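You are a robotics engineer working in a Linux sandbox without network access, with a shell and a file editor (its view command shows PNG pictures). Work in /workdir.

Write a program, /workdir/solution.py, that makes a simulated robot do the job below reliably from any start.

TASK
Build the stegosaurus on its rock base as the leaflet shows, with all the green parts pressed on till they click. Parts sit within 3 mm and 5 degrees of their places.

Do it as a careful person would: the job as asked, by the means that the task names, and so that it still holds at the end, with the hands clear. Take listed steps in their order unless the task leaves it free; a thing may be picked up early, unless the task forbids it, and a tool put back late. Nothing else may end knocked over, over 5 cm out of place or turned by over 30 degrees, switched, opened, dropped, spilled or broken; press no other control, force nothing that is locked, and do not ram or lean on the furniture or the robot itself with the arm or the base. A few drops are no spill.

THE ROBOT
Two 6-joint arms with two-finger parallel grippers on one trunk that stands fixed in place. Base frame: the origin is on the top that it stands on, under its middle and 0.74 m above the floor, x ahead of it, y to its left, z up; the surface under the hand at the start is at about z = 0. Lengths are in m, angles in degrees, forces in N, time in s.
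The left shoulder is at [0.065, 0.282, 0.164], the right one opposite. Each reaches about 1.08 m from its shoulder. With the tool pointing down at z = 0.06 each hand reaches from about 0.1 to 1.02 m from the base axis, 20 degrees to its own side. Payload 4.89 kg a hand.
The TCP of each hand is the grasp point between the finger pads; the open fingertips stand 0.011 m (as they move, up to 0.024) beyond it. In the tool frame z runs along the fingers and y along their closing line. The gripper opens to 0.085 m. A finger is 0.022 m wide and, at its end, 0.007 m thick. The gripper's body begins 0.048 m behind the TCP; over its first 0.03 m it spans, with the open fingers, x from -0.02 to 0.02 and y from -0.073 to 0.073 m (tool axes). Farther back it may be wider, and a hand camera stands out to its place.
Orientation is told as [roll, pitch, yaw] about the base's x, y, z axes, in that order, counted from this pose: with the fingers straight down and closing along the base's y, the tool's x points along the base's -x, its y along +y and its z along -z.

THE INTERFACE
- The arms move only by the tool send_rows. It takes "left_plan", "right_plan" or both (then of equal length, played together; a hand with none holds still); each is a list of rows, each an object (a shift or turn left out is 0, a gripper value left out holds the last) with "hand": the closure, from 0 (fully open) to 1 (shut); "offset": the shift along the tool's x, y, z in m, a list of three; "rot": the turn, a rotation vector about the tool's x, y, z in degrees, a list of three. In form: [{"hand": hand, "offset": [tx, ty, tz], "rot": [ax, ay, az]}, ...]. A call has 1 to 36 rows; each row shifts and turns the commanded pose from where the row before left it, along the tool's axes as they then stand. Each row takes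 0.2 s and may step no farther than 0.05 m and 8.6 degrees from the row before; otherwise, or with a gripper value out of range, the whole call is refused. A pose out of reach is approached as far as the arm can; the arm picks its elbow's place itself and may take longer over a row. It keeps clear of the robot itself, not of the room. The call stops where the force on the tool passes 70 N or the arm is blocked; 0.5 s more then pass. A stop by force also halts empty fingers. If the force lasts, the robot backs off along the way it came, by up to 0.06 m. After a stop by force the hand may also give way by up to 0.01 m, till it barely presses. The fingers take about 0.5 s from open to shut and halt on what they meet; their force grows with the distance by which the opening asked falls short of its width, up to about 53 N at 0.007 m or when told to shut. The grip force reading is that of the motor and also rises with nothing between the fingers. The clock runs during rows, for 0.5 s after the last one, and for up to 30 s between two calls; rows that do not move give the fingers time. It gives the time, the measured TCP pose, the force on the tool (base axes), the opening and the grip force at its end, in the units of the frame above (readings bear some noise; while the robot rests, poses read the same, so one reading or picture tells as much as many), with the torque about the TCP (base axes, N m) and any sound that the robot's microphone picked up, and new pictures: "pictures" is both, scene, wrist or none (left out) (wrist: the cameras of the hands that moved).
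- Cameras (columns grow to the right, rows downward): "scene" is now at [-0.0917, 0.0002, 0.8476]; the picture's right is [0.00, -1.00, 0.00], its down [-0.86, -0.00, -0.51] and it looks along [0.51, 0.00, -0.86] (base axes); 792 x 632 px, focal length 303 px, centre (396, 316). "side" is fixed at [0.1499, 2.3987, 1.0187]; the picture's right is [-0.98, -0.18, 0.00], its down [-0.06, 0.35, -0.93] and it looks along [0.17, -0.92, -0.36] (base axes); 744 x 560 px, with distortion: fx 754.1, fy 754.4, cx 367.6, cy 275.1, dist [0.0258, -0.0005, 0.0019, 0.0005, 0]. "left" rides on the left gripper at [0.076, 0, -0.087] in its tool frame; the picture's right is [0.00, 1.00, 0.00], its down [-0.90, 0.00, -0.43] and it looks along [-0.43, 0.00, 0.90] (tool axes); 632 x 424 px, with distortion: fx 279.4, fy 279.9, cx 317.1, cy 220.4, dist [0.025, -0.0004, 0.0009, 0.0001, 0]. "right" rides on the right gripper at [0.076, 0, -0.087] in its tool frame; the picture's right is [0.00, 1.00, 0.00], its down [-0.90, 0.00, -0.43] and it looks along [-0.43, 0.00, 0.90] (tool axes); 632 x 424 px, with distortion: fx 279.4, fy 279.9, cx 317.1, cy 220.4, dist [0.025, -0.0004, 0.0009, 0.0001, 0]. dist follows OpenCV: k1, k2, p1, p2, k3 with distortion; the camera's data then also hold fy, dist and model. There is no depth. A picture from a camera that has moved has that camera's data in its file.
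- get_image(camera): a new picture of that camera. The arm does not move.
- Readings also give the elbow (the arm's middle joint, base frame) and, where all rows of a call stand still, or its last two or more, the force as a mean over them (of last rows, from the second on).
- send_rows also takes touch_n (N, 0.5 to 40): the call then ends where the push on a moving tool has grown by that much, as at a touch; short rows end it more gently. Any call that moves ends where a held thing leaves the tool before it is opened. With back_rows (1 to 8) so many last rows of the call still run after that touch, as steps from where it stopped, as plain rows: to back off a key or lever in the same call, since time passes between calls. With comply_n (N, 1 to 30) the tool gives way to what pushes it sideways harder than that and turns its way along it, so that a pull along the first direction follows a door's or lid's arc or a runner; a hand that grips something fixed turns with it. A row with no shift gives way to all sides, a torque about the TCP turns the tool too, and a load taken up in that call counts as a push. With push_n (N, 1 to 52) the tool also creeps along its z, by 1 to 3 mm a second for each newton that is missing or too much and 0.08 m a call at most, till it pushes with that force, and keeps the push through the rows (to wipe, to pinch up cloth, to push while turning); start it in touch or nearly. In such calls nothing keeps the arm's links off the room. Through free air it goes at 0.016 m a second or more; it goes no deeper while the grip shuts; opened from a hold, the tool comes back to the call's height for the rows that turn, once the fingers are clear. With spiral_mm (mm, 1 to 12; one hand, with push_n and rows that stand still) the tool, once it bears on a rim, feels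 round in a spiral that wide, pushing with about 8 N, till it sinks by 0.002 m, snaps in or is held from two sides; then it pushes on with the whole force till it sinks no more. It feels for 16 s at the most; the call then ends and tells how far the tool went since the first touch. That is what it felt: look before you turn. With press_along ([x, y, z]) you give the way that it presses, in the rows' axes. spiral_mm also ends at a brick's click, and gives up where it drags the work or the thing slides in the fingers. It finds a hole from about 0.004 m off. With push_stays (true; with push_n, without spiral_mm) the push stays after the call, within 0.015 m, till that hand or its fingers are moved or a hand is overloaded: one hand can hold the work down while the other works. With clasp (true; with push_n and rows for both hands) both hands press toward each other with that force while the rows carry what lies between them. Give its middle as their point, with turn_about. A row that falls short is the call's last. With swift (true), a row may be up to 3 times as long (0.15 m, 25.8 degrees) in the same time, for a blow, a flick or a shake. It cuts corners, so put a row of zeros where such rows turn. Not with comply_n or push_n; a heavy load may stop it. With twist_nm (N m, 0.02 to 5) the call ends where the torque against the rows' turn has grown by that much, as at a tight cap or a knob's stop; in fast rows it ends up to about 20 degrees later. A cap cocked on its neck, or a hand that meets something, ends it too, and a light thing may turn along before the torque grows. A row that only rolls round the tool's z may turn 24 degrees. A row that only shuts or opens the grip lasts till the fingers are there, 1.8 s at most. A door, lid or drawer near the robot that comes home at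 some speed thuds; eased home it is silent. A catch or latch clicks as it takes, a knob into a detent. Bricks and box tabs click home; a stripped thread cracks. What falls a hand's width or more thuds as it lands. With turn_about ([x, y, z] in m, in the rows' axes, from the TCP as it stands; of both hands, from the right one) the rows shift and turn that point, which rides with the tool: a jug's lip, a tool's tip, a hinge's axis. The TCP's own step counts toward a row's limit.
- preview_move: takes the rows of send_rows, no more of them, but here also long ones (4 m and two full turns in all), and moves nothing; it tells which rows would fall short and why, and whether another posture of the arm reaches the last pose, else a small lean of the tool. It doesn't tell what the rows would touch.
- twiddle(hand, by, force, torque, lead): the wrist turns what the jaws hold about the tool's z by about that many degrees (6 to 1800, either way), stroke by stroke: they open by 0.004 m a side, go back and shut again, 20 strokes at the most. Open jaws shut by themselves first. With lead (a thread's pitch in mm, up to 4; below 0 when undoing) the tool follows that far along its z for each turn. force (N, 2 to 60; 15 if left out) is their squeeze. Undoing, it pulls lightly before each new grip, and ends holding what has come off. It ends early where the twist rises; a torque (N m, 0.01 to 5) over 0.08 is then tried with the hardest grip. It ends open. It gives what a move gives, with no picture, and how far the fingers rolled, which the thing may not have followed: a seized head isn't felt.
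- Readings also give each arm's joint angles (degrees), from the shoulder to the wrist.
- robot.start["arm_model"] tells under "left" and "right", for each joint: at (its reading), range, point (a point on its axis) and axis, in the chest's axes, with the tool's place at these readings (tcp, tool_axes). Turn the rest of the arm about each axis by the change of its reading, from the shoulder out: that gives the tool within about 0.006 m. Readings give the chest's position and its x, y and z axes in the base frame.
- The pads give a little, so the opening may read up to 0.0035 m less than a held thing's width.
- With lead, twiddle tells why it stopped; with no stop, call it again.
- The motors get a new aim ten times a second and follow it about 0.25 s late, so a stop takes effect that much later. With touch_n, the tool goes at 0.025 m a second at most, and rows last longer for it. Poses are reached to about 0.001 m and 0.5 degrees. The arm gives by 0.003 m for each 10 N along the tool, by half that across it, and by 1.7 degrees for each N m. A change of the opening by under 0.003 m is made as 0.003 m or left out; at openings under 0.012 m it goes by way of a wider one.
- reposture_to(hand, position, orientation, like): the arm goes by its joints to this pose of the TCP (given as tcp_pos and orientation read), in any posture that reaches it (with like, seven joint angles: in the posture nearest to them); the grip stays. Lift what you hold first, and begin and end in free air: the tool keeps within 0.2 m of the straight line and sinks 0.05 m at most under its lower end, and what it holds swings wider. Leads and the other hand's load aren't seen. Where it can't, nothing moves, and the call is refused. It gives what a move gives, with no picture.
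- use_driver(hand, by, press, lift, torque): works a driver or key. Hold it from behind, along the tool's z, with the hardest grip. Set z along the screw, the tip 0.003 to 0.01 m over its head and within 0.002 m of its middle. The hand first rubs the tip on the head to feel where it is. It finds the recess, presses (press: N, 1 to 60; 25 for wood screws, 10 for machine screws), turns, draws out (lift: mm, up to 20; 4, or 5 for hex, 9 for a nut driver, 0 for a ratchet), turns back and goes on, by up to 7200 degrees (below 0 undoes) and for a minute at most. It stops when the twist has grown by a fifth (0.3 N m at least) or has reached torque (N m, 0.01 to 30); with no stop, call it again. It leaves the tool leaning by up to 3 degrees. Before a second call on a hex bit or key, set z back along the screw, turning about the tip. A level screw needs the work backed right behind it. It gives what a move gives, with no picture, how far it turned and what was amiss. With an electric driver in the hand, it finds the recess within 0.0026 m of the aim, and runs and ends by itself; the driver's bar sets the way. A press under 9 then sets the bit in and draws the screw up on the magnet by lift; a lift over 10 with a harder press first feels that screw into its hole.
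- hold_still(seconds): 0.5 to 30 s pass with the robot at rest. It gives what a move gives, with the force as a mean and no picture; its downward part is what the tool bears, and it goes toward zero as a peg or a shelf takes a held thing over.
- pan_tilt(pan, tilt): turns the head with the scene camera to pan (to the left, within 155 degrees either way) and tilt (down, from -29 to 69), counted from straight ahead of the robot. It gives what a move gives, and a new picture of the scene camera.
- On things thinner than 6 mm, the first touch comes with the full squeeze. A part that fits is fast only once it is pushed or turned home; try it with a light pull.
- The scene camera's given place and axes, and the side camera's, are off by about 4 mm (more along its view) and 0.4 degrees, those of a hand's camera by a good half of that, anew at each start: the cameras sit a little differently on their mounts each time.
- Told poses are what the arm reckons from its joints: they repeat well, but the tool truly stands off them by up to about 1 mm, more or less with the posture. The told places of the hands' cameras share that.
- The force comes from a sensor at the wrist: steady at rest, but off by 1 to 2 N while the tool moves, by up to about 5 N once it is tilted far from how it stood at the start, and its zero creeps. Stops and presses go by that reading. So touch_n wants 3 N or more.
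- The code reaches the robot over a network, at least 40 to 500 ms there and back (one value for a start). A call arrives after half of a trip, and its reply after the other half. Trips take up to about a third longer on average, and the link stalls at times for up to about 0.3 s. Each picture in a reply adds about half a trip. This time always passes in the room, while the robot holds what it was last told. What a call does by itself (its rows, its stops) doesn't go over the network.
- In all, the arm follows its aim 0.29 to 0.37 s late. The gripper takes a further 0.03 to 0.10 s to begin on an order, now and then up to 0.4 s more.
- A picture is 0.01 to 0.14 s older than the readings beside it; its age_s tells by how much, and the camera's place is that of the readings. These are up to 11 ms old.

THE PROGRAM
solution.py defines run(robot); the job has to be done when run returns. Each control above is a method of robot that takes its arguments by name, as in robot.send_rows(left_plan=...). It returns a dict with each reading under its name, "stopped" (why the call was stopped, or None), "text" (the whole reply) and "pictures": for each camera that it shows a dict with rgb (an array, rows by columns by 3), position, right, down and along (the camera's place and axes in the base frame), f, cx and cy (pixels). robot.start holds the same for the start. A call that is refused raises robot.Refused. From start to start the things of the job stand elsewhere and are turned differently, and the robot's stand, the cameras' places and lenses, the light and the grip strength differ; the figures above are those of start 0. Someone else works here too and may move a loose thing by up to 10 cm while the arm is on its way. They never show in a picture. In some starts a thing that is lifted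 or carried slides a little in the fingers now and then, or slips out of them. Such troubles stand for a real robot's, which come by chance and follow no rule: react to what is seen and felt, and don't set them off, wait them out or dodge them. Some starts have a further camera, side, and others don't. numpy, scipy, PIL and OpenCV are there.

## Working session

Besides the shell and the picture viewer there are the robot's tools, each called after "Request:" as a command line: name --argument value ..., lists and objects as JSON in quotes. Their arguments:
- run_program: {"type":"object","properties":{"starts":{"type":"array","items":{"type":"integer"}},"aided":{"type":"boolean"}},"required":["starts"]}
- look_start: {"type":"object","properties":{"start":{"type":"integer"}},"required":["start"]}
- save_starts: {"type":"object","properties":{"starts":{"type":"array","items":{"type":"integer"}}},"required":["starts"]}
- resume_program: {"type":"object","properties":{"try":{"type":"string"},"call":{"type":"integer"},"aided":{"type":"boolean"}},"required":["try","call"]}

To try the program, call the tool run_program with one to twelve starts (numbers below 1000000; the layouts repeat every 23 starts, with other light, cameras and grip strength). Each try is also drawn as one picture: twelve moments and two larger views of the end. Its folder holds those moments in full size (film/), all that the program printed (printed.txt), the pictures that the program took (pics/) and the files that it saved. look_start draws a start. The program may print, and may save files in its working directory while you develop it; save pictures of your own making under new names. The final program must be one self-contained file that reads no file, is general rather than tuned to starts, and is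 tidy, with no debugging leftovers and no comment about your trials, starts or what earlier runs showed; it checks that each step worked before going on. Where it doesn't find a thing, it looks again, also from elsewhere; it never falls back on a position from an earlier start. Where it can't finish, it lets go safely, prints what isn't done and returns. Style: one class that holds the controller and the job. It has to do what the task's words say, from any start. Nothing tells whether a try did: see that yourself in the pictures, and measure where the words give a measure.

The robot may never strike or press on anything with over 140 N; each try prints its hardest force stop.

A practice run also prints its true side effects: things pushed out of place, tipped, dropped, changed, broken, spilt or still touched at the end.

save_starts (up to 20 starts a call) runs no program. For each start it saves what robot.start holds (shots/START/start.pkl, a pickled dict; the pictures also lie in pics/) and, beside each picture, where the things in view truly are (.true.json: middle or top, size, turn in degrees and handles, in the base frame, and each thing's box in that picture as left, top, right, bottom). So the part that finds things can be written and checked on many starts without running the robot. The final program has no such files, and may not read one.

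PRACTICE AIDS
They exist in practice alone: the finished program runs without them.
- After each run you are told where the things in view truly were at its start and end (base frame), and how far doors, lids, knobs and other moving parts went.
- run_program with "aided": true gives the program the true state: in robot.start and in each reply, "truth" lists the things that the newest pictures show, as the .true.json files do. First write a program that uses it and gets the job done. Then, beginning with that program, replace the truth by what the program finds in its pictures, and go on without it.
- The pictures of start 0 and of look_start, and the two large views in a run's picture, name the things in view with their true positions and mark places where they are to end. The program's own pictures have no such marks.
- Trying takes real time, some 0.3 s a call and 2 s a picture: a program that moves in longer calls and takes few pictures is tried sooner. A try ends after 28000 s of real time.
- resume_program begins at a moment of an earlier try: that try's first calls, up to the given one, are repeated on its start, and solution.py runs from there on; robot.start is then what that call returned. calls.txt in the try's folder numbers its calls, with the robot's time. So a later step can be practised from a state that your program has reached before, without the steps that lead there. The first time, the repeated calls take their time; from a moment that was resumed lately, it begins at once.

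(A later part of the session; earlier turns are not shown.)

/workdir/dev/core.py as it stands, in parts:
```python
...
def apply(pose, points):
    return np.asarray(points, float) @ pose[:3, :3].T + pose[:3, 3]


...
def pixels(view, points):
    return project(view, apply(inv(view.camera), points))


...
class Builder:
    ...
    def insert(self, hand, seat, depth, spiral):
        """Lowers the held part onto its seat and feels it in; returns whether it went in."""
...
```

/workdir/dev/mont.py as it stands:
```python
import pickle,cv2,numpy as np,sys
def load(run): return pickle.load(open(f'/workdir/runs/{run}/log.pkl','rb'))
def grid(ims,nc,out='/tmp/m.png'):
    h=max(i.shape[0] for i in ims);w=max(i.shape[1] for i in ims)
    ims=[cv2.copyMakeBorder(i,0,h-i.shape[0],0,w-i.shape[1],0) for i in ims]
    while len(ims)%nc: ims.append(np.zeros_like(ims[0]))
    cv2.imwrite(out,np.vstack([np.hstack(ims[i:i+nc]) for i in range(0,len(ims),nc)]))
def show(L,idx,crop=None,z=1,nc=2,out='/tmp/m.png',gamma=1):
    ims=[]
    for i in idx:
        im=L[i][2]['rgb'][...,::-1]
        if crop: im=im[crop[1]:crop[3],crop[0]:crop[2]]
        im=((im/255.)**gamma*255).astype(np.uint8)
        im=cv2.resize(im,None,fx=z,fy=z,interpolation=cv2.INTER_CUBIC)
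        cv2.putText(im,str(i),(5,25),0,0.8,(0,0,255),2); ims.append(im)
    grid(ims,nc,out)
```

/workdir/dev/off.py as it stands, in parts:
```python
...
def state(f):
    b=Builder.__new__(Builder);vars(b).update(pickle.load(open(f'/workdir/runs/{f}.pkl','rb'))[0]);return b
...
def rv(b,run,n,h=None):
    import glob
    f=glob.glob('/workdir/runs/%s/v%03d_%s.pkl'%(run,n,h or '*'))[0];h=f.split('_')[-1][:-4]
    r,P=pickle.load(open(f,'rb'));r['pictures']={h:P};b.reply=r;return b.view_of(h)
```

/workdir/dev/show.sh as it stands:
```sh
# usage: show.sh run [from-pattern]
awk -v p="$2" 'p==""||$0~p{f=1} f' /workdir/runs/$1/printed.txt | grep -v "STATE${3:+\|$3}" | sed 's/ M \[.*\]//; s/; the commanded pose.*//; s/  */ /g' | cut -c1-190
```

```bash
cd /workdir && sh dev/show.sh 018_start5 "" "stock" | head -170
```

```text
[4 5] fit rack 0.81 [532.92 277.44 0.25 -0.04 0.02 98.38] d [ 2.12 -3.16 0.25 -0.04 0.02 2.38] 
[4 5] fit base 0.86 [484.87 -60.19 0.95 -0.12 -0.27 118.06] d [-0.12 0.2 0.95 -0.12 -0.27 2.06] 
[10 18] fit base 0.82 [483.71 -62.01 2.28 0.24 -0.16 118.17] d [-1.06 1.88 1.35 0.36 0.11 0.12] 
[10 18] fit base 0.34 [484.6 -58.61 1.58 0.19 0.03 -59.49] d [ 0.31 0.51 0.63 0.06 -0.23 2.45] 
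[11 22] fit base 0.78 [483.99 -61.99 2.28 -0.03 -0.21 118.36] d [-0.11 -0.25 -0. -0.27 -0.06 0.19] [ 0.26 1.08 0.44 0.34 0.01 -0.15]
[12 26] fit base 0.76 [484.2 -61.8 1.27 -0.02 -0.2 118.31] d [ 0.06 -0.28 -1.01 0.01 0.01 -0.05] [ 0.74 0.46 1.24 0.33 -0.06 -0.15]
[13 29] fit base 0.74 [484.09 -61.97 0.76 -0.1 -0.12 118.23] d [-0.1 0.19 -0.51 -0.08 0.08 -0.08] [ 0.46 -0.38 1.82 0.15 -0.04 -0.04]
[14 33] fit base 0.74 [484.04 -61.93 0.68 -0.05 -0.05 118.23] d [ 0.06 0.02 -0.08 0.05 0.07 0. ] [ 0.71 -0.57 1.88 0.12 -0.11 -0.09]
[14 33] fit base agree 0.81 [484.03 -61.91 0.35 0.28 -0.19 118.24] d [ 0.02 0.01 -0.34 0.32 -0.14 0. ] 
[14 33] fit base agree 0.77 [484.07 -61.98 0.6 -0.15 -0.02 118.23] d [-0.05 0. -0.09 -0.1 0.03 0. ] 
[14 33] fit base agree 0.72 [484.09 -61.96 0.61 -0.1 -0.04 118.15] d [-0.05 -0.03 -0.07 -0.06 0. -0.09] 
[14 33] fit base agree 0.76 [483.93 -61.98 0.86 -0.13 -0.05 118.31] d [ 0.01 0.12 0.18 -0.09 -0. 0.08] 
[14 33] fit base agree 0.77 [483.99 -61.9 0.57 0.21 -0.02 118.27] d [ 0.05 0.03 -0.12 0.26 0.03 0.03] 
[18 42] fit base 0.82 [482.75 -61.26 -2.88 0.08 0.09 118.04] d [ 1.19 0.82 -3.57 0.12 0.14 -0.2 ] 
[18 42] fit base 0.33 [483.54 -58.19 1.49 0.14 -0.04 -61.81] d [-1.7 1.33 0.81 0.09 -0.08 -0.04] 
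[19 46] fit base 0.84 [484.21 -62.03 -2.88 -0.2 0.26 118.07] d [-1.36 -0.92 -0. -0.28 0.16 0.03] [-1.09 -0.25 -0.51 0.16 -0.05 -0.06]
[20 50] fit base 0.82 [483.72 -61.88 -0.92 -0.35 0.06 118.06] d [ 0.35 0.36 1.97 -0.15 -0.19 -0.02] [-1.2 0.06 -2.32 -0.06 0.08 0.1 ]
[21 53] fit base 0.82 [483.85 -62.01 -0.19 -0.04 0.05 118.21] d [-0.17 -0.06 0.72 0.31 -0.01 0.15] [-1.89 1.47 -2.76 0.27 0.25 0.01]
[22 57] fit base 0.80 [483.85 -62.01 -0.05 0.03 0. 118.16] d [-0.01 -0. 0.14 0.06 -0.05 -0.05] [-2.03 1.85 -2.9 0.36 0.29 0.06]
[22 57] fit base agree 0.84 [483.85 -61.99 -0.25 0.12 0.25 118.14] d [ 0.03 -0.01 -0.2 0.09 0.25 -0.01] 
[22 57] fit base agree 0.84 [483.83 -62.04 -0. -0. -0.01 118.13] d [-0.01 0.03 0.05 -0.03 -0.01 -0.03] 
[22 57] fit base agree 0.84 [483.87 -62.04 -0.01 -0.08 -0.01 118.21] d [-0.03 -0. 0.04 -0.11 -0.01 0.05] 
[22 57] fit base agree 0.84 [483.9 -62.05 0.05 0. -0.03 118.21] d [-0.05 -0.02 0.1 -0.03 -0.03 0.05] 
[22 57] fit base agree 0.72 [483.83 -62.06 -0.23 0.1 -0.07 118.11] d [-0.03 0.04 -0.18 0.07 -0.08 -0.05] 
[22 57] ===== plaque
[24 63] fit rack 0.72 [533.5 277.43 1.3 0.27 -0.13 98.48] d [-0.09 -0.57 1.05 0.31 -0.15 0.11] 
[25 63] grasp (0, 19) gap 5.0
[26 67] fit plaque 0.76 [578.54 182.78 4.45 0.13 -1.13 99.44] d [-0.56 -0.72 -1.22 0.05 -0.03 -0.15] 
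[26 67] fit plaque agree 0.65 [578.56 183.01 4.54 0.16 -1.1 99.35] d [ 0.22 -0.06 0.09 0.02 0.03 -0.09] 
[33 79] fit plaque held 0.88 [ -1.52 -0.16 34.66 -179.8 1.06 -179.89] d [ 1.45 -0.23 -0.13 -0.14 0.07 -0.35] 
[33 79] fit base 0.71 [483.75 -62.11 0.65 0.15 0.13 118.08] d [-0.04 0.14 0.7 0.12 0.12 -0.08] 
[36 87] push left 6 [ 0.39 -0.35 5.89 -0.1 -0.06 0.12] F [-2.3, 1.8, 7.1] open 4.8
[37 91] TEXT left the left tool went since the first touch: [0.0001, 0.0002, -0.007] | stopped in row 3 (left hand): it sank and bears again, or is held from two sides
[37 91] spiral left 8 [ 1.34 -0.4 -1.39 -0.4 -0.96 0.13] F [0.0, -0.4, 1.0] open 4.8
[38 93] push left 1 [ 1.12 -0.4 -1.39 -0.4 -0.96 0.03] F [0.4, -0.4, 2.4] open 4.8
[41 98] fit base 0.73 [484. -62.28 -0.47 0.03 -0.01 118.04] d [-0.26 -0.14 -1.12 -0.12 -0.14 -0.04] 
[41 98] fit plaque 0.81 [524.99 -39.69 5.29 0.08 0.15 117.89] d [ 0.67 -0.8 -0.71 0.08 0.15 -0.15] 
[41 98] ===== first front leg
[46 105] grasp (0, 36) gap 16.4
[47 109] fit thin leg 0.76 [ 605.46 -374.05 -0.1 0.2 0.07 89.76] d [-0.1 -0.1 -0.05 0.1 0.02 0.82] 
[47 109] fit thin leg agree 0.76 [ 605.52 -374.12 -0.13 0.26 0.07 89.75] d [-0.07 -0.06 -0.03 0.06 0.01 -0.01] 
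[54 121] fit thin leg held 0.79 [ -0.41 0.03 45.34 -179.99 0.31 89.92] d [-0.28 -0.32 0.26 0.11 -0.17 0.22] 
[54 121] fit base 0.54 [483.6 -62.21 0.48 0.29 0.05 118.16] d [0.25 0.32 0.95 0.26 0.06 0.13] 
[57 129] push right 6 [-0.02 -1.28 0.92 -0.19 -0.21 -0.09] F [0.3, -0.1, 5.1] open 21.6
[58 132] TEXT right heard: snap
[58 132] push right 26 [-0.29 -1.76 -0.37 -0.69 -0.21 -0.08] F [-3.7, -2.4, 24.7] open 21.6
[59 134] push right 1 [-0.17 -1.59 -0.48 -0.59 -0.31 -0.38] F [3.6, -0.4, -0.2] open 22.0
[62 138] fit base 0.71 [483.89 -61.95 0.38 -0.22 0.01 118.18] d [ 0.09 -0.38 -0.09 -0.51 -0.04 0.02] 
[62 138] fit thin leg 0.81 [518.17 -94.9 13.74 -0.02 -0.01 118.2 ] d [-0.24 -1.16 -0.26 -0.02 -0.01 0.02] 
[62 138] ===== second front leg
[65 142] grasp (0, 31) gap 1.9
[66 144] fit thin leg 0.73 [ 630.87 -284.24 0.03 0.13 0.06 93.13] d [ 0.05 -0.23 0.03 0.03 0.04 3.04] 
[66 144] fit thin leg agree 0.79 [ 631.03 -284.29 0.02 0.16 0.1 93.11] d [-0.05 -0.15 -0.01 0.03 0.04 -0.02] 
[73 156] fit thin leg held 0.74 [ -0.42 -0.12 45.18 -179.88 -0. 90.42] d [ 0.89 -0.34 0.29 0.19 -0.16 -0.65] 
[73 156] fit base 0.73 [483.72 -61.65 0.54 0.03 0.13 118.14] d [ 0.34 0. 0.16 0.25 0.13 -0.04] 
[76 163] push right 6 [-0.41 -0.61 0.78 -0.68 0.2 0.44] F [2.6, -0.8, 4.9] open 22.0
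[77 166] TEXT right heard: snap
[77 166] push right 26 [-0.61 -1.13 -0.32 -0.68 0.1 0.54] F [-2.9, -3.4, 25.2] open 22.0
[78 168] push right 1 [-0.04 -0.35 -0.62 -0.68 0.2 0.74] F [2.7, -0.7, 0.2] open 22.0
[81 173] fit base 0.85 [483.09 -61.4 0.52 -0.07 0. 117.68] d [ 0.51 0.43 -0.02 -0.09 -0.13 -0.45] 
[81 173] fit thin leg 0.72 [ 493.19 -107.37 14.15 -0. -0.02 117.57] d [-0.39 -1.08 0.15 -0. -0.02 -0.12] 
[81 173] ===== first hind leg
[84 176] grasp (0, 48) gap 30.2
[85 179] fit thick leg 0.66 [ 643.58 -329.4 -0.03 0.09 -0.12 102.72] d [ 0.02 -0.35 0.1 0.02 -0.07 -0.16] 
[85 179] fit thick leg agree 0.76 [ 643.76 -329.37 -0.08 0.23 -0.13 102.66] d [-0.01 -0.18 -0.05 0.14 -0.01 -0.05] 
[92 192] fit thick leg held 0.82 [ -0.86 -0.19 44.19 -179.56 -0.12 89.35] d [ 0.19 -0.27 0.15 0.25 -0.06 0.23] 
[92 192] fit base 0.62 [482.87 -61.9 -0.01 -0.24 -0.1 117.55] d [-0.34 0.43 -0.53 -0.17 -0.11 -0.14] 
[95 199] push right 6 [ 0.19 -0.65 1.17 0.04 -0.08 0. ] F [3.4, -0.6, 5.6] open 33.6
[96 202] push right 26 [ 0.03 -1.39 0.98 -0.06 -0.17 0.01] F [-1.7, -1.5, 26.9] open 33.6
[97 204] push right 1 [ 0.01 -0.86 1.28 -0.06 -0.07 0. ] F [4.3, 0.7, 0.9] open 33.6
[102 213] push right 8 [478.7 -13.2 82.2 -0.3 -0.3 27.5] F [1.4, -1.0, 7.7] open 0.0
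[103 216] TEXT right heard: snap
[103 216] push right 30 [479.7 -12.5 80.8 0.1 -0.4 27.6] F [-3.6, -2.2, 30.5] open 0.0
[104 219] push right 1 [479.2 -13.7 81.2 0. 0. 27.6] F [0.6, 0.6, 0.5] open 0.0
[106 222] fit base 0.66 [483.52 -61.72 -0.24 -0.64 -0.05 117.46] d [-0.14 -0.66 -0.23 -0.4 0.06 -0.09] 
[106 222] fit thick leg 0.00 [479.63 -13.03 14. 0. 0. 117.46] d [0. 0. 0. 0. 0. 0.] 
[107 224] fit base 0.70 [482.75 -62.09 0.34 -0.34 -0. 117.54] d [0.02 0.85 0.59 0.3 0.05 0.08] 
[107 224] fit thick leg 0.72 [479.27 -13.46 14.49 -0.03 0.02 117.52] d [-0.27 -0.4 0.49 -0.03 0.02 -0.02] 
[107 224] ===== second hind leg
[110 227] grasp (0, 48) gap 62.7
[111 230] fit thick leg 0.71 [ 650.26 -416.34 -0.26 0.28 -0.03 91.11] d [ 0.03 -0.26 -0.17 0.17 -0. 0.4 ] 
[111 230] fit thick leg agree 0.73 [ 650.37 -416.37 -0.32 0.43 -0. 91.06] d [-0.03 -0.11 -0.06 0.15 0.03 -0.04] 
[118 243] fit thick leg held 0.72 [ 0.25 -0.07 43.93 -179.91 0.14 90.02] d [ 0.26 -0.09 0.53 0.21 -0.11 -0.03] 
[118 243] fit base 0.69 [483.36 -61.78 0.27 -0.2 -0.12 117.7 ] d [-0.01 -0.69 -0.08 0.14 -0.12 0.16] 
[121 250] push right 6 [ 0.24 -0.72 1.18 -0.21 -0.14 -0.02] F [-0.1, -0.8, 5.5] open 33.6
[122 253] push right 26 [ 0.28 -1.5 0.38 -0.41 -0.04 -0.02] F [-2.3, -4.2, 25.3] open 33.6
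[123 256] push right 1 [ 0.43 -0.86 1.28 -0.51 -0.04 -0.02] F [3.6, -0.3, -0.1] open 33.6
[128 265] push right 8 [445.6 -30.5 82.1 0. -0.3 27.7] F [0.9, -1.5, 7.2] open 0.0
[129 268] TEXT right heard: snap
[129 268] push right 30 [446.2 -30.2 80.6 0.2 -0.5 27.7] F [-3.4, -2.4, 30.9] open 0.0
[130 270] push right 1 [445.5 -30.8 81. 0.1 -0.1 27.7] F [0.1, -0.4, 2.7] open 0.0
[132 273] fit base 0.81 [484.11 -61.14 -0.39 -0.8 0.03 117.78] d [ 0.22 -0.96 -0.66 -0.6 0.15 0.09] 
[132 273] fit thick leg 0.00 [446.33 -30.19 14. 0. 0. 117.78] d [0. 0. 0. 0. 0. 0.] 
[133 275] fit base 0.63 [483.2 -61.47 -0.13 -0.65 0.28 117.88] d [0.13 0.96 0.27 0.15 0.25 0.1 ] 
[133 275] fit thick leg 0.69 [445.51 -30.93 14.56 -0.06 -0.02 118.23] d [-0.38 0.04 0.56 -0.06 -0.02 0.35] 
[133 275] ===== belly
[136 280] grasp (0, 70) gap 48.0
[137 282] fit belly 0.69 [ 540.6 -377.5 0.41 -0.06 -0.67 84.27] d [-0.1 -0.02 -0.15 -0.05 -0.29 0.05] 
[137 282] fit belly agree 0.72 [ 540.6 -377.58 0.37 -0.08 -0.71 84.29] d [-0.08 -0.01 -0.04 -0.02 -0.05 0.02] 
[144 295] fit belly held 0.70 [ 0.09 -0.05 27.47 -179.61 0.6 179.88] d [ 0.22 0.19 0.22 0.06 -0.03 0.05] 
[144 295] fit base 0.73 [482.96 -61.88 0.94 -0.52 0.05 117.76] d [-0.25 0.39 1.07 0.13 -0.23 -0.12] 
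[147 302] push right 6 [-0.14 -0.41 0.1 -0.01 -0.1 -0.14] F [-0.6, -0.3, 5.1] open 58.0
[148 305] push right 1 [-0.19 -0.41 0.1 -0.01 0. -0.14] F [0.3, 0.0, 0.2] open 58.0
[151 309] fit base 0.76 [483.15 -62.09 -0.05 -0.57 0.03 117.85] d [-0.28 -0.06 -0.98 -0.05 -0.02 0.09] 
[151 309] fit belly 0.84 [482.92 -62.24 51.26 -0.3 0.01 117.71] d [-0.02 0.28 1.26 -0.3 0.01 -0.13] 
[151 309] ===== back
[156 319] grasp (0, 65) gap 11.0
[157 322] fit back 0.79 [ 425.38 -291.88 0.86 0.1 -0.04 87.08] d [ 0.08 -0.04 0.23 0.09 0.02 -0.07] 
[157 322] fit back agree 0.80 [ 425.4 -291.76 0.85 0.21 -0.08 87.03] d [ 0.13 -0.01 -0.01 0.11 -0.03 -0.06] 
[164 335] fit back held 0.69 [ -0.03 -0.14 24.29 179.61 -0.18 179.92] d [ 0.3 0.32 0.15 -0.09 0.22 0.19] 
[164 335] fit belly 0.78 [482.89 -62.38 51.72 -0.13 0.24 117.64] d [-0.13 0.37 1.72 -0.13 0.24 -0.21] 
[167 341] push right 6 [-0.45 -0.28 0.28 0.01 0.18 -0.36] F [0.0, 0.1, 5.3] open 50.4
[168 344] push right 26 [-0.32 -0.51 0.08 -0.09 0.18 -0.26] F [-2.6, -3.6, 24.0] open 50.4
[169 346] push right 1 [-0.04 0.07 0.68 0.01 0.18 -0.36] F [0.9, 0.6, 0.4] open 50.4
[174 356] push right 8 [483. -62.6 136.3 0. -0.3 117.8] F [-0.1, -0.1, 8.1] open 0.0
[175 358] TEXT right heard: snap
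[175 358] push right 30 [483.1 -62.2 135. 0. -0.2 117.8] F [-5.8, -3.4, 29.5] open 0.0
[176 361] push right 1 [483. -62.4 135.1 0.1 -0.4 117.7] F [0.4, 0.2, 2.8] open 0.0
[178 364] fit belly 0.68 [482.57 -63.06 50.95 -0.29 0. 118.5 ] d [-0.45 0.6 -0.77 -0.16 -0.24 0.86] 
[178 364] fit back 0.81 [483.22 -62.56 74.99 0.1 0.23 117.24] d [ 0.13 -0.81 0.99 0.1 0.23 -1.26] 
[178 364] ===== neck
[182 372] fit back 0.89 [482.81 -61.91 73.98 0.04 -0.2 117.38] d [ 0.9 -0.76 -0.02 0.04 -0.2 -1.12] 
[184 376] push left 8 [461. -19.8 127.7 0.1 -15.3 -62.8] F [-0.6, -0.3, 7.8] open 0.0
[185 379] push left 25 [461.1 -19.8 127.6 0.2 -15.5 -62.8] F [-3.9, 1.5, 25.5] open 0.0
[188 383] grasp (0, 49) gap 40.2
[189 385] fit neck 0.70 [ 356.72 -263.11 0.75 -0.15 -0.08 59.96] d [-0.39 -0.16 0.93 -0.13 0.02 -0.02] 
[189 385] fit neck agree 0.73 [ 356.69 -263.3 1.1 -0.18 0.04 59.96] d [-0.17 -0.07 0.35 -0.03 0.12 -0. ] 
[196 398] fit neck held 0.83 [ -9.07 -0.04 26.27 -179.73 0.07 -179.64] d [ 0.09 -0.28 0.39 0.31 0.01 -0.22] 
[196 398] fit belly 0.86 [484.01 -62.8 51.37 -0.09 0.16 117.6 ] d [-1.34 -0.65 1.37 -0.09 0.16 0.22] 
[199 405] push right 6 [ 0.35 -0.58 0.82 -0.03 -0.37 0.34] F [-1.0, -0.2, 6.5] open 34.4
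[200 408] TEXT right heard: snap
[200 408] push right 26 [ 0.31 -0.46 -0.43 -0.03 -0.67 0.44] F [-4.4, 0.8, 26.0] open 34.4
[201 410] push right 1 [ 0.26 -0.17 -0.36 -0.03 -0.47 0.34] F [1.1, 0.8, 2.3] open 34.4
[204 415] fit belly 0.84 [484.47 -63.33 51.55 -0.04 0.04 117.67] d [-0.68 -0.16 0.18 0.04 -0.12 0.07] 
[204 415] fit neck 0.81 [ 516.94 -125.05 74.89 -0.01 -0.08 118.11] d [ 1.26 -0.09 0.89 -0.01 -0.08 0.44] 
[204 415] ===== tail
[209 424] fit back 0.68 [484.06 -63.06 74.55 0.36 0.54 117.16] d [ 0.43 0.24 0.55 0.36 0.54 -0.51] 
[211 429] push right 8 [ 505.7 -105. 128.1 0.1 -15.1 117. ] F [-1.7, -0.1, 7.8] open 0.0
[212 431] push right 25 [ 505.9 -105. 128. 0. -15.3 117. ] F [-6.3, -1.2, 25.4] open 0.0
[215 435] grasp (0, 49) gap 34.0
[216 438] fit tail 0.84 [421.46 163.7 0.29 -0.04 -0.04 98.21] d [-0.13 0.22 0.4 -0.06 -0.02 -0.07] 
[216 438] fit tail agree 0.93 [421.41 163.69 0.45 -0.06 -0.29 98.23] d [-0. 0.06 0.16 -0.02 -0.25 0.02] 
[223 450] fit tail held 0.92 [ -9.01 -0.14 26.63 179.53 0.38 0.08] d [-0.23 0.18 0.28 -0.13 -0.34 0.01] 
[223 450] fit belly 0.91 [483.93 -61.53 50.7 -0.14 -0.12 117.65] d [ 1.42 -0.59 0.7 -0.14 -0.12 0.48] 
[226 457] push left 6 [-0.98 -0.11 0.92 -0.17 0.22 0.27] F [-0.8, 0.0, 5.1] open 35.2
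[227 460] push left 26 [-1.03 -0.14 0.67 -0.17 0.52 0.17] F [-6.7, 4.6, 24.4] open 35.2
[228 463] push left 1 [-0.94 -0.15 1.32 0.03 0.22 0.27] F [-0.5, 0.1, 0.9] open 35.2
[233 472] push left 8 [450.6 0.8 125.7 -0.1 0.2 -62.1] F [-1.7, 1.3, 7.1] open 0.0
[234 474] TEXT left heard: snap
[234 474] push left 30 [450.5 1. 124.3 -0.2 -0.2 -62.2] F [-11.4, 7.6, 31.0] open 0.0
[235 477] push left 1 [451.1 1. 124.8 -0.1 0.3 -62.1] F [-0.2, -0.1, 1.9] open 0.0
[237 480] fit belly 0.95 [484.29 -61.36 50.91 -0.11 -0.15 118. ] d [-0.02 -0.4 0.21 0.04 -0.03 0.35] 
[237 480] fit tail 0.93 [451.19 1.1 74.85 -0.19 -0.24 117.85] d [-0.3 -0.09 0.85 -0.19 -0.24 -0.15] 
[237 480] ===== head
[242 490] fit back 0.85 [484.54 -61.73 73.95 -0.22 -0.2 117.5 ] d [-0.44 -0.04 -0.05 -0.22 -0.2 -0.5 ] 
[244 494] push left 8 [462.2 -19.5 127.6 0. -15.1 -62.6] F [-0.8, 0.0, 6.8] open 0.0
[245 497] push left 50 [462.1 -19.4 127.4 0.2 -15.6 -62.6] F [-9.7, 5.1, 51.6] open 0.0
[250 501] grasp (15, 38) gap 103.8
[251 504] fit head 0.69 [ 300.34 -406.77 -0.42 0.17 -0.06 69.91] d [ 0.36 -0.01 -0.16 0.1 -0.05 0.26] 
[251 504] fit head agree 0.68 [ 300.42 -406.6 -0.13 0.22 -0.03 69.98] d [ 0.19 -0.01 0.29 0.05 0.03 0.07] 
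[258 517] fit head held 0.83 [ -6.4 -0.43 27.47 179.19 14.31 -179.48] d [-0.05 -0.16 0.63 -0.92 0.94 -0.16] 
[258 517] fit neck 0.84 [ 517.83 -125.19 74.91 0.01 0.16 118.17] d [-0.66 -0.23 0.91 0.01 0.16 0.67] 
[261 523] push right 6 [-0.22 -0.63 5.08 -0.16 0.09 0.03] F [0.1, -0.7, 7.0] open 24.0
[262 529] TEXT right the right tool went since the first touch: [-0.0016, -0.001, -0.0005] | stopped in row 3 (right hand): it sank and bears again, or is held from two sides
[262 529] spiral right 8 [ 0.08 1.23 4.58 -0.64 -0.31 0.05] F [1.2, 1.0, -0.2] open 24.0
[263 531] push right 1 [ 0.08 1.01 4.58 -0.64 -0.31 0.05] F [1.5, 0.1, 1.6] open 24.0
[267 537] fit head held 0.84 [ -6.35 -0.12 27.36 179.94 14.46 -179.73] d [-0.03 0.31 0.13 0.81 -0.15 0.24] 
[267 537] fit neck 0.83 [ 517.84 -125.35 74.84 0. 0.14 118.05] d [-0.15 0.06 -0.07 -0. -0.02 -0.12] 
[270 543] push right 6 [-0.26 -0.29 5.7 -0.13 0.04 0.29] F [0.6, -0.2, 6.2] open 24.0
[271 550] TEXT right the right tool went since the first touch: [-0.0001, 0.0004, -0.0007] | stopped in row 3 (right hand): it sank and bears again, or is held from two sides
```

View /workdir/runs/018_start5/film.png

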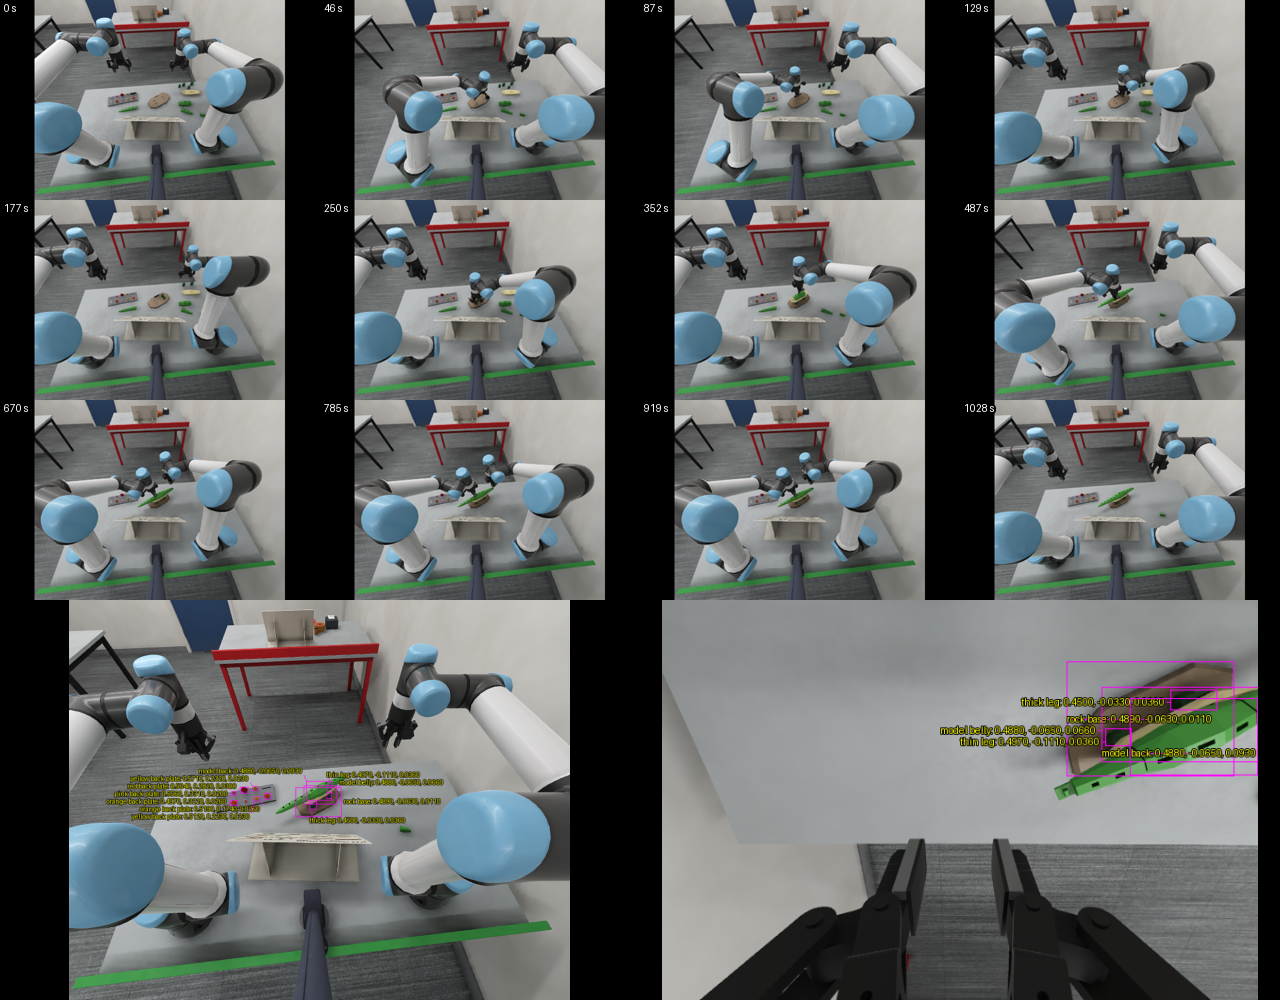

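```bash
cd /workdir; sh dev/show.sh 018_start5 "===== head" "stock\|fit\|push right 1 " | sed 's/TEXT right the right tool went since the first touch//; s/stopped in row 3 (right hand)//' | head -70; ls runs/018_start5 | head -30; ls runs/018_start5/pics | wc -l
```

```text
[237 480] ===== head
[244 494] push left 8 [462.2 -19.5 127.6 0. -15.1 -62.6] F [-0.8, 0.0, 6.8] open 0.0
[245 497] push left 50 [462.1 -19.4 127.4 0.2 -15.6 -62.6] F [-9.7, 5.1, 51.6] open 0.0
[250 501] grasp (15, 38) gap 103.8
[261 523] push right 6 [-0.22 -0.63 5.08 -0.16 0.09 0.03] F [0.1, -0.7, 7.0] open 24.0
[262 529] : [-0.0016, -0.001, -0.0005] | : it sank and bears again, or is held from two sides
[262 529] spiral right 8 [ 0.08 1.23 4.58 -0.64 -0.31 0.05] F [1.2, 1.0, -0.2] open 24.0
[270 543] push right 6 [-0.26 -0.29 5.7 -0.13 0.04 0.29] F [0.6, -0.2, 6.2] open 24.0
[271 550] : [-0.0001, 0.0004, -0.0007] | : it sank and bears again, or is held from two sides
[271 550] spiral right 8 [-0.22 -0.61 4.91 0.16 0.84 0.21] F [1.5, -0.5, -0.1] open 24.0
[279 564] push right 6 [-0.06 -0.23 5.8 0. 0.02 -0.26] F [-0.4, -0.5, 6.7] open 24.0
[280 570] : [-0.0005, -0.0009, -0.0006] | : it sank and bears again, or is held from two sides
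[280 570] spiral right 8 [-0.27 0.26 4.99 -0.57 -0.79 -0.21] F [1.2, 1.2, 0.4] open 24.0
[288 585] push right 6 [ 0.16 -0.12 4.85 0.09 0.15 -0.19] F [-0.2, -0.1, 5.1] open 24.0
[289 591] : [-0.0007, -0.0009, -0.0007] | : it sank and bears again, or is held from two sides
[289 591] spiral right 8 [-0.04 0.63 4.14 -0.68 -0.75 0.21] F [1.4, 0.9, 0.4] open 24.0
head, attempt 1: the head does not go in
[300 611] push right 6 [-0.09 -0.43 0.99 -0.1 0.45 0.05] F [-1.1, -1.2, 5.5] open 24.0
[308 628] push left 8 [463.2 -20.9 127.8 -0.1 -15.2 -61.9] F [-0.9, 0.4, 6.7] open 0.0
[309 631] push left 50 [463.1 -20.7 127.6 0.1 -15.7 -61.9] F [-9.2, 5.2, 49.1] open 0.0
[314 635] grasp (15, 38) gap 103.8
[325 657] push right 6 [ 0.14 -0.16 5.19 -0.31 -0.07 0.19] F [2.6, -0.7, 4.0] open 24.0
[326 663] : [-0.0009, -0.0008, -0.0006] | : it sank and bears again, or is held from two sides
[326 663] spiral right 8 [ 0.35 1. 4.49 -0.6 -0.68 0.27] F [0.6, 1.3, 0.1] open 24.0
[334 677] push right 6 [-0.2 0.08 5.81 -0.18 -0.03 -0.16] F [2.3, -1.1, 6.1] open 24.0
[335 684] : [0.0003, 0.0004, -0.0008] | : it sank and bears again, or is held from two sides
[335 684] spiral right 8 [-0.42 -0.09 5.02 0.02 0.57 -0.31] F [0.9, -0.4, -0.5] open 24.0
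[343 698] push right 6 [-0.17 -0.28 5.49 0.01 0.39 -0.05] F [2.3, -1.4, 5.8] open 24.0
[344 704] : [-0.0014, -0.001, -0.0007] | : it sank and bears again, or is held from two sides
[344 704] spiral right 8 [-0.32 1.18 4.88 -0.66 -0.12 0.01] F [1.4, 0.8, 0.1] open 24.0
[352 718] push right 6 [ 0.18 -0.55 5.29 0.07 0.05 0.05] F [-0.5, -0.9, 6.0] open 24.0
[353 725] : [-0.002, -0.0012, -0.0006] | : it sank and bears again, or is held from two sides
[353 725] spiral right 8 [ 0.21 1.35 4.59 -0.8 -0.26 0.07] F [1.8, 1.2, -0.1] open 24.0
head, attempt 2: the head does not go in
[364 745] push right 6 [ 1.06 -0.72 1. -0.13 0.24 0.1 ] F [-1.1, 0.5, 5.9] open 24.0
[372 762] push left 8 [465.1 -20.5 127.7 0.1 -15.1 -62.3] F [-1.5, 0.6, 6.8] open 0.0
[373 764] push left 50 [465. -20.3 127.5 0.2 -15.6 -62.3] F [-10.9, 5.8, 50.9] open 0.0
[378 768] grasp (15, 38) gap 103.4
[389 790] push right 6 [-0.19 -0.35 5.54 -0.1 -0.04 -0.18] F [-0.2, -0.9, 6.4] open 24.0
[390 797] : [-0.0021, -0.0012, -0.0005] | : it sank and bears again, or is held from two sides
[390 797] spiral right 8 [ 0.11 1.58 5.24 -0.87 -0.45 -0.18] F [2.0, 1.2, 0.3] open 24.0
[398 811] push right 6 [-0.22 -0.46 5.69 -0.12 -0.01 -0.14] F [2.1, -1.0, 5.4] open 24.0
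[399 818] : [0.0005, 0.0006, -0.0009] | : it sank and bears again, or is held from two sides
[399 818] spiral right 8 [-0.24 -1.12 4.7 0.07 0.79 -0.29] F [0.9, -0.6, 0.2] open 24.0
[407 832] push right 6 [-0.13 -0.29 4.67 0.13 0.02 0.02] F [1.0, -1.4, 5.7] open 24.0
[408 838] : [-0.0005, -0.001, -0.0009] | : it sank and bears again, or is held from two sides
[408 838] spiral right 8 [-0.52 0.34 3.86 -0.25 -0.59 0.12] F [1.5, 1.3, 0.3] open 24.0
[416 853] push right 6 [-0.11 -0.17 4.82 0.14 0.37 -0.44] F [0.5, -0.8, 5.5] open 24.0
[417 859] : [0.0002, -0.0008, -0.0011] | : it sank and bears again, or is held from two sides
[417 859] spiral right 8 [-0.33 -0.22 3.6 -0.15 -0.43 -0.16] F [1.3, 0.5, 0.1] open 24.0
head, attempt 3: the head does not go in
[428 879] push right 6 [-0.05 -0.16 1.91 0.14 0.27 -0.15] F [-0.9, -0.6, 4.0] open 24.0
[436 896] push left 8 [465.2 -21.6 127.9 0.3 -15.2 -62.5] F [-1.8, 1.1, 8.8] open 0.0
[437 899] push left 50 [465.1 -21.5 127.7 0.4 -15.7 -62.6] F [-10.4, 6.3, 50.6] open 0.0
[442 903] grasp (15, 38) gap 103.4
[453 925] push right 6 [-0.1 -0.57 5.84 -0.21 0.07 0.22] F [0.0, 0.0, 5.8] open 24.0
[454 932] : [-0.0006, 0.0004, -0.0009] | : it sank and bears again, or is held from two sides
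[454 932] spiral right 8 [-0.15 -0.09 4.87 -0.02 1.27 0.17] F [0.8, -0.5, 0.4] open 24.0
[462 946] push right 6 [-0.15 -0.29 5.22 0.1 0.13 0.05] F [-0.1, -0.9, 4.1] open 24.0
[463 952] : [-0.0008, -0.0012, -0.0008] | : it sank and bears again, or is held from two sides
[463 952] spiral right 8 [-0.57 0.91 4.31 -0.58 -0.57 0.11] F [0.9, 1.1, -0.1] open 24.0
[471 967] push right 6 [-0.27 -0.47 5.35 0.19 -0.12 -0.05] F [-0.3, -0.5, 4.9] open 24.0
[472 973] : [-0.0014, -0.001, -0.0005] | : it sank and bears again, or is held from two sides
[472 973] spiral right 8 [-0.44 0.72 4.74 -0.58 -0.63 0.06] F [1.3, 1.0, 0.3] open 24.0
[480 987] push right 6 [ 0.07 -0.63 4.5 -0.08 0.01 -0.28] F [0.1, -0.9, 7.2] open 24.0
[481 993] : [-0.0007, -0.0009, -0.0005] | : it sank and bears again, or is held from two sides
[481 993] spiral right 8 [-0.1 0.13 4.29 -0.47 -0.69 -0.07] F [1.4, 1.2, 0.8] open 24.0
head, attempt 4: the head does not go in
[492 1014] push right 6 [-0.52 -0.32 0.84 -0.09 0.41 -0.12] F [-1.4, -0.3, 6.9] open 24.0
real 1972 s
back.pkl
belly.pkl
calls.txt
film
film.png
first_front_leg.pkl
first_hind_leg.pkl
head.pkl
neck.pkl
pics
plaque.pkl
printed.txt
second_front_leg.pkl
second_hind_leg.pkl
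solution.py
tail.pkl
v000_scene.pkl
v002_left.pkl
v004_right.pkl
v006_right.pkl
v010_right.pkl
v011_right.pkl
v012_right.pkl
v013_right.pkl
v014_right.pkl
v018_left.pkl
v019_left.pkl
v020_left.pkl
v021_left.pkl
v022_left.pkl
222
```

```bash
cd /workdir && cat dev/off.py; python3 - <<'E'
import pickle
L=pickle.load(open('runs/008_start0/log.pkl','rb'))
print(type(L)); print(list(L.keys()) if isinstance(L,dict) else [x[0] for x in L])
E
ls runs/018_start5/v2[4-6]*
```

```text
# offline helpers
import sys,json,pickle,time; sys.path.insert(0,'/workdir/dev'); sys.path.insert(0,'/workdir')
from core import *
from mont import grid
np.set_printoptions(suppress=True,precision=2,linewidth=170)
def pic(run,n):
    j=json.load(open(f'/workdir/runs/{run}/pics/{n}.json'));j['rgb']=cv2.imread(f'/workdir/runs/{run}/pics/{n}.png')[...,::-1];return j
def state(f):
    b=Builder.__new__(Builder);vars(b).update(pickle.load(open(f'/workdir/runs/{f}.pkl','rb'))[0]);return b
def view(b,h,P,opening=85):
    u=unframe(camera_pose(P)@inv(b.mount[h])@DOWN);b.reply={'pictures':{h:P},h+'_opening':opening/1000,h+'_tcp_pos':u[:3]/1000,h+'_orientation':u[3:]};return b.view_of(h)
def draw(b,v,thing,size=420,gamma=.7):
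    pose=v.tool@thing.pose if thing is b.held[v.hand] else thing.pose;m=KIT[thing.kind]
    ix=visible_edges(v,thing.kind,pose,b.blockers(v,thing,pose))[0];al=pixels(v,apply(pose,m.corners));al=np.clip(al,0,[632,424])
    c=(al.min(0)+al.max(0))/2;z=min(7,size/(np.ptp(al,axis=0).max()+16));A=np.array([[z,0,size/2-z*c[0]],[0,z,size/2-z*c[1]]])
    im=cv2.warpAffine(((np.clip(v.image[...,::-1],0,255)/255.)**gamma*255).astype(np.uint8),A,(size,size),flags=cv2.INTER_CUBIC)
    if len(ix):
        at=pixels(v,apply(pose,m.points[ix]));along=unit(pixels(v,apply(pose,m.points[ix]+.1*m.along[ix]))-at);q,n,w=find_edges(v,at,along,2);r=((at-q)*n).sum(1)
        for p,r,w in zip(at,r,w): cv2.circle(im,tuple(((A@[*p,1])*16).astype(int)),16,(255,0,0) if w<.15 else (255,255,255) if abs(r)<.6 else (0,0,255),-1,cv2.LINE_AA,4)
    return im
def rv(b,run,n,h=None):
    import glob
    f=glob.glob('/workdir/runs/%s/v%03d_%s.pkl'%(run,n,h or '*'))[0];h=f.split('_')[-1][:-4]
    r,P=pickle.load(open(f,'rb'));r['pictures']={h:P};b.reply=r;return b.view_of(h)
<class 'list'>
['thick_pre', 'thick_held0', 'thick_held1', 'thick', 'thick', 'thick', 'thick', 'thick', 'thick', 'thick_held2', 'head_pre', 'head_held0', 'head_held1', 'head', 'head', 'head', 'head', 'head', 'head', 'head_held2', 'neck_pre', 'neck_held0', 'neck_held1', 'neck', 'neck', 'neck', 'neck', 'neck', 'neck', 'neck_held2', 'tail_pre', 'tail_held0', 'tail_held1', 'tail', 'tail', 'tail', 'tail', 'tail', 'tail', 'tail_held2', 'red_pre', 'red_held0', 'red_held1', 'red', 'red', 'red', 'red', 'red_held2', 'orange_pre', 'orange_held0', 'orange_held1', 'orange', 'orange', 'orange', 'orange', 'orange_held2', 'yellow_pre', 'yellow_held0', 'yellow_held1', 'yellow', 'yellow', 'yellow', 'yellow', 'yellow_held2', 'pink_pre', 'pink_held0', 'pink_held1',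 'pink', 'pink', 'pink', 'pink', 'pink_held2', 'spike_pre', 'spike_held0', 'spike_held1', 'spike', 'spike', 'spike', 'spike', 'spike_held2', 'plaque_pre', 'plaque_held0', 'plaque_held1', 'plaque', 'plaque', 'plaque', 'plaque', 'plaque_held2', 'x', 'belly_pre', 'belly_held0', 'belly_held1', 'belly', 'belly', 'belly', 'belly', 'belly', 'belly', 'belly_held2']
runs/018_start5/v242_left.pkl
runs/018_start5/v247_right.pkl
runs/018_start5/v251_right.pkl
runs/018_start5/v257_right.pkl
runs/018_start5/v258_right.pkl
runs/018_start5/v266_right.pkl
runs/018_start5/v267_right.pkl
```

```bash
cd /workdir && cat dev/mont.py | head -30; python3 - <<'E'
import pickle,cv2,numpy as np,sys
sys.path.insert(0,'dev'); from mont import grid
L=pickle.load(open('runs/008_start0/log.pkl','rb'))
ims=[]
for x in L:
    if x[0]=='head':
        print([type(y) for y in x], [list(y.keys())[:5] for y in x if isinstance(y,dict)])
        break
E
```

```text
import pickle,cv2,numpy as np,sys
def load(run): return pickle.load(open(f'/workdir/runs/{run}/log.pkl','rb'))
def grid(ims,nc,out='/tmp/m.png'):
    h=max(i.shape[0] for i in ims);w=max(i.shape[1] for i in ims)
    ims=[cv2.copyMakeBorder(i,0,h-i.shape[0],0,w-i.shape[1],0) for i in ims]
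    while len(ims)%nc: ims.append(np.zeros_like(ims[0]))
    cv2.imwrite(out,np.vstack([np.hstack(ims[i:i+nc]) for i in range(0,len(ims),nc)]))
def show(L,idx,crop=None,z=1,nc=2,out='/tmp/m.png',gamma=1):
    ims=[]
    for i in idx:
        im=L[i][2]['rgb'][...,::-1]
        if crop: im=im[crop[1]:crop[3],crop[0]:crop[2]]
        im=((im/255.)**gamma*255).astype(np.uint8)
        im=cv2.resize(im,None,fx=z,fy=z,interpolation=cv2.INTER_CUBIC)
        cv2.putText(im,str(i),(5,25),0,0.8,(0,0,255),2); ims.append(im)
    grid(ims,nc,out)
[<class 'str'>, <class 'str'>, <class 'dict'>, <class 'dict'>] [['position', 'right', 'down', 'along', 'f'], ['stopped', 'text', 'taken', 'truth']]
```

```bash
cd /workdir && python3 - <<'E'
import sys; sys.path.insert(0,'dev')
from off import *
import mont
L=mont.load('008_start0')
idx=[i for i,x in enumerate(L) if x[0]=='head']
ims=[]
for i in idx:
    im=L[i][2]['rgb']; 
    f=im.astype(float); g=((f[...,1]>f[...,0]*1.3)&(f[...,1]>f[...,2]*1.3)&(f[...,1]>30)).astype(np.uint8)
    n,lab,st,c=cv2.connectedComponentsWithStats(g); k=1+st[1:,4].argmax(); x,y=c[k]
    z=3.2;A=np.array([[z,0,200-z*x],[0,z,200-z*y]])
    ims.append(cv2.warpAffine(((im[...,::-1]/255.)**.6*255).astype(np.uint8),A,(400,400),flags=cv2.INTER_CUBIC))
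b=state('018_start5/head')
for n in (257,258):
    v=rv(b,'018_start5',n)
    p=pixels(v,apply(b.built['neck'].pose,(-70,0,8)));z=5;A=np.array([[z,0,200-z*p[0]],[0,z,200-z*p[1]]])
    ims.append(cv2.warpAffine(((np.clip(v.image[...,::-1],0,255)/255.)**.7*255).astype(np.uint8),A,(400,400),flags=cv2.INTER_CUBIC))
grid(ims,4)
E
```

```text
(no output)
```

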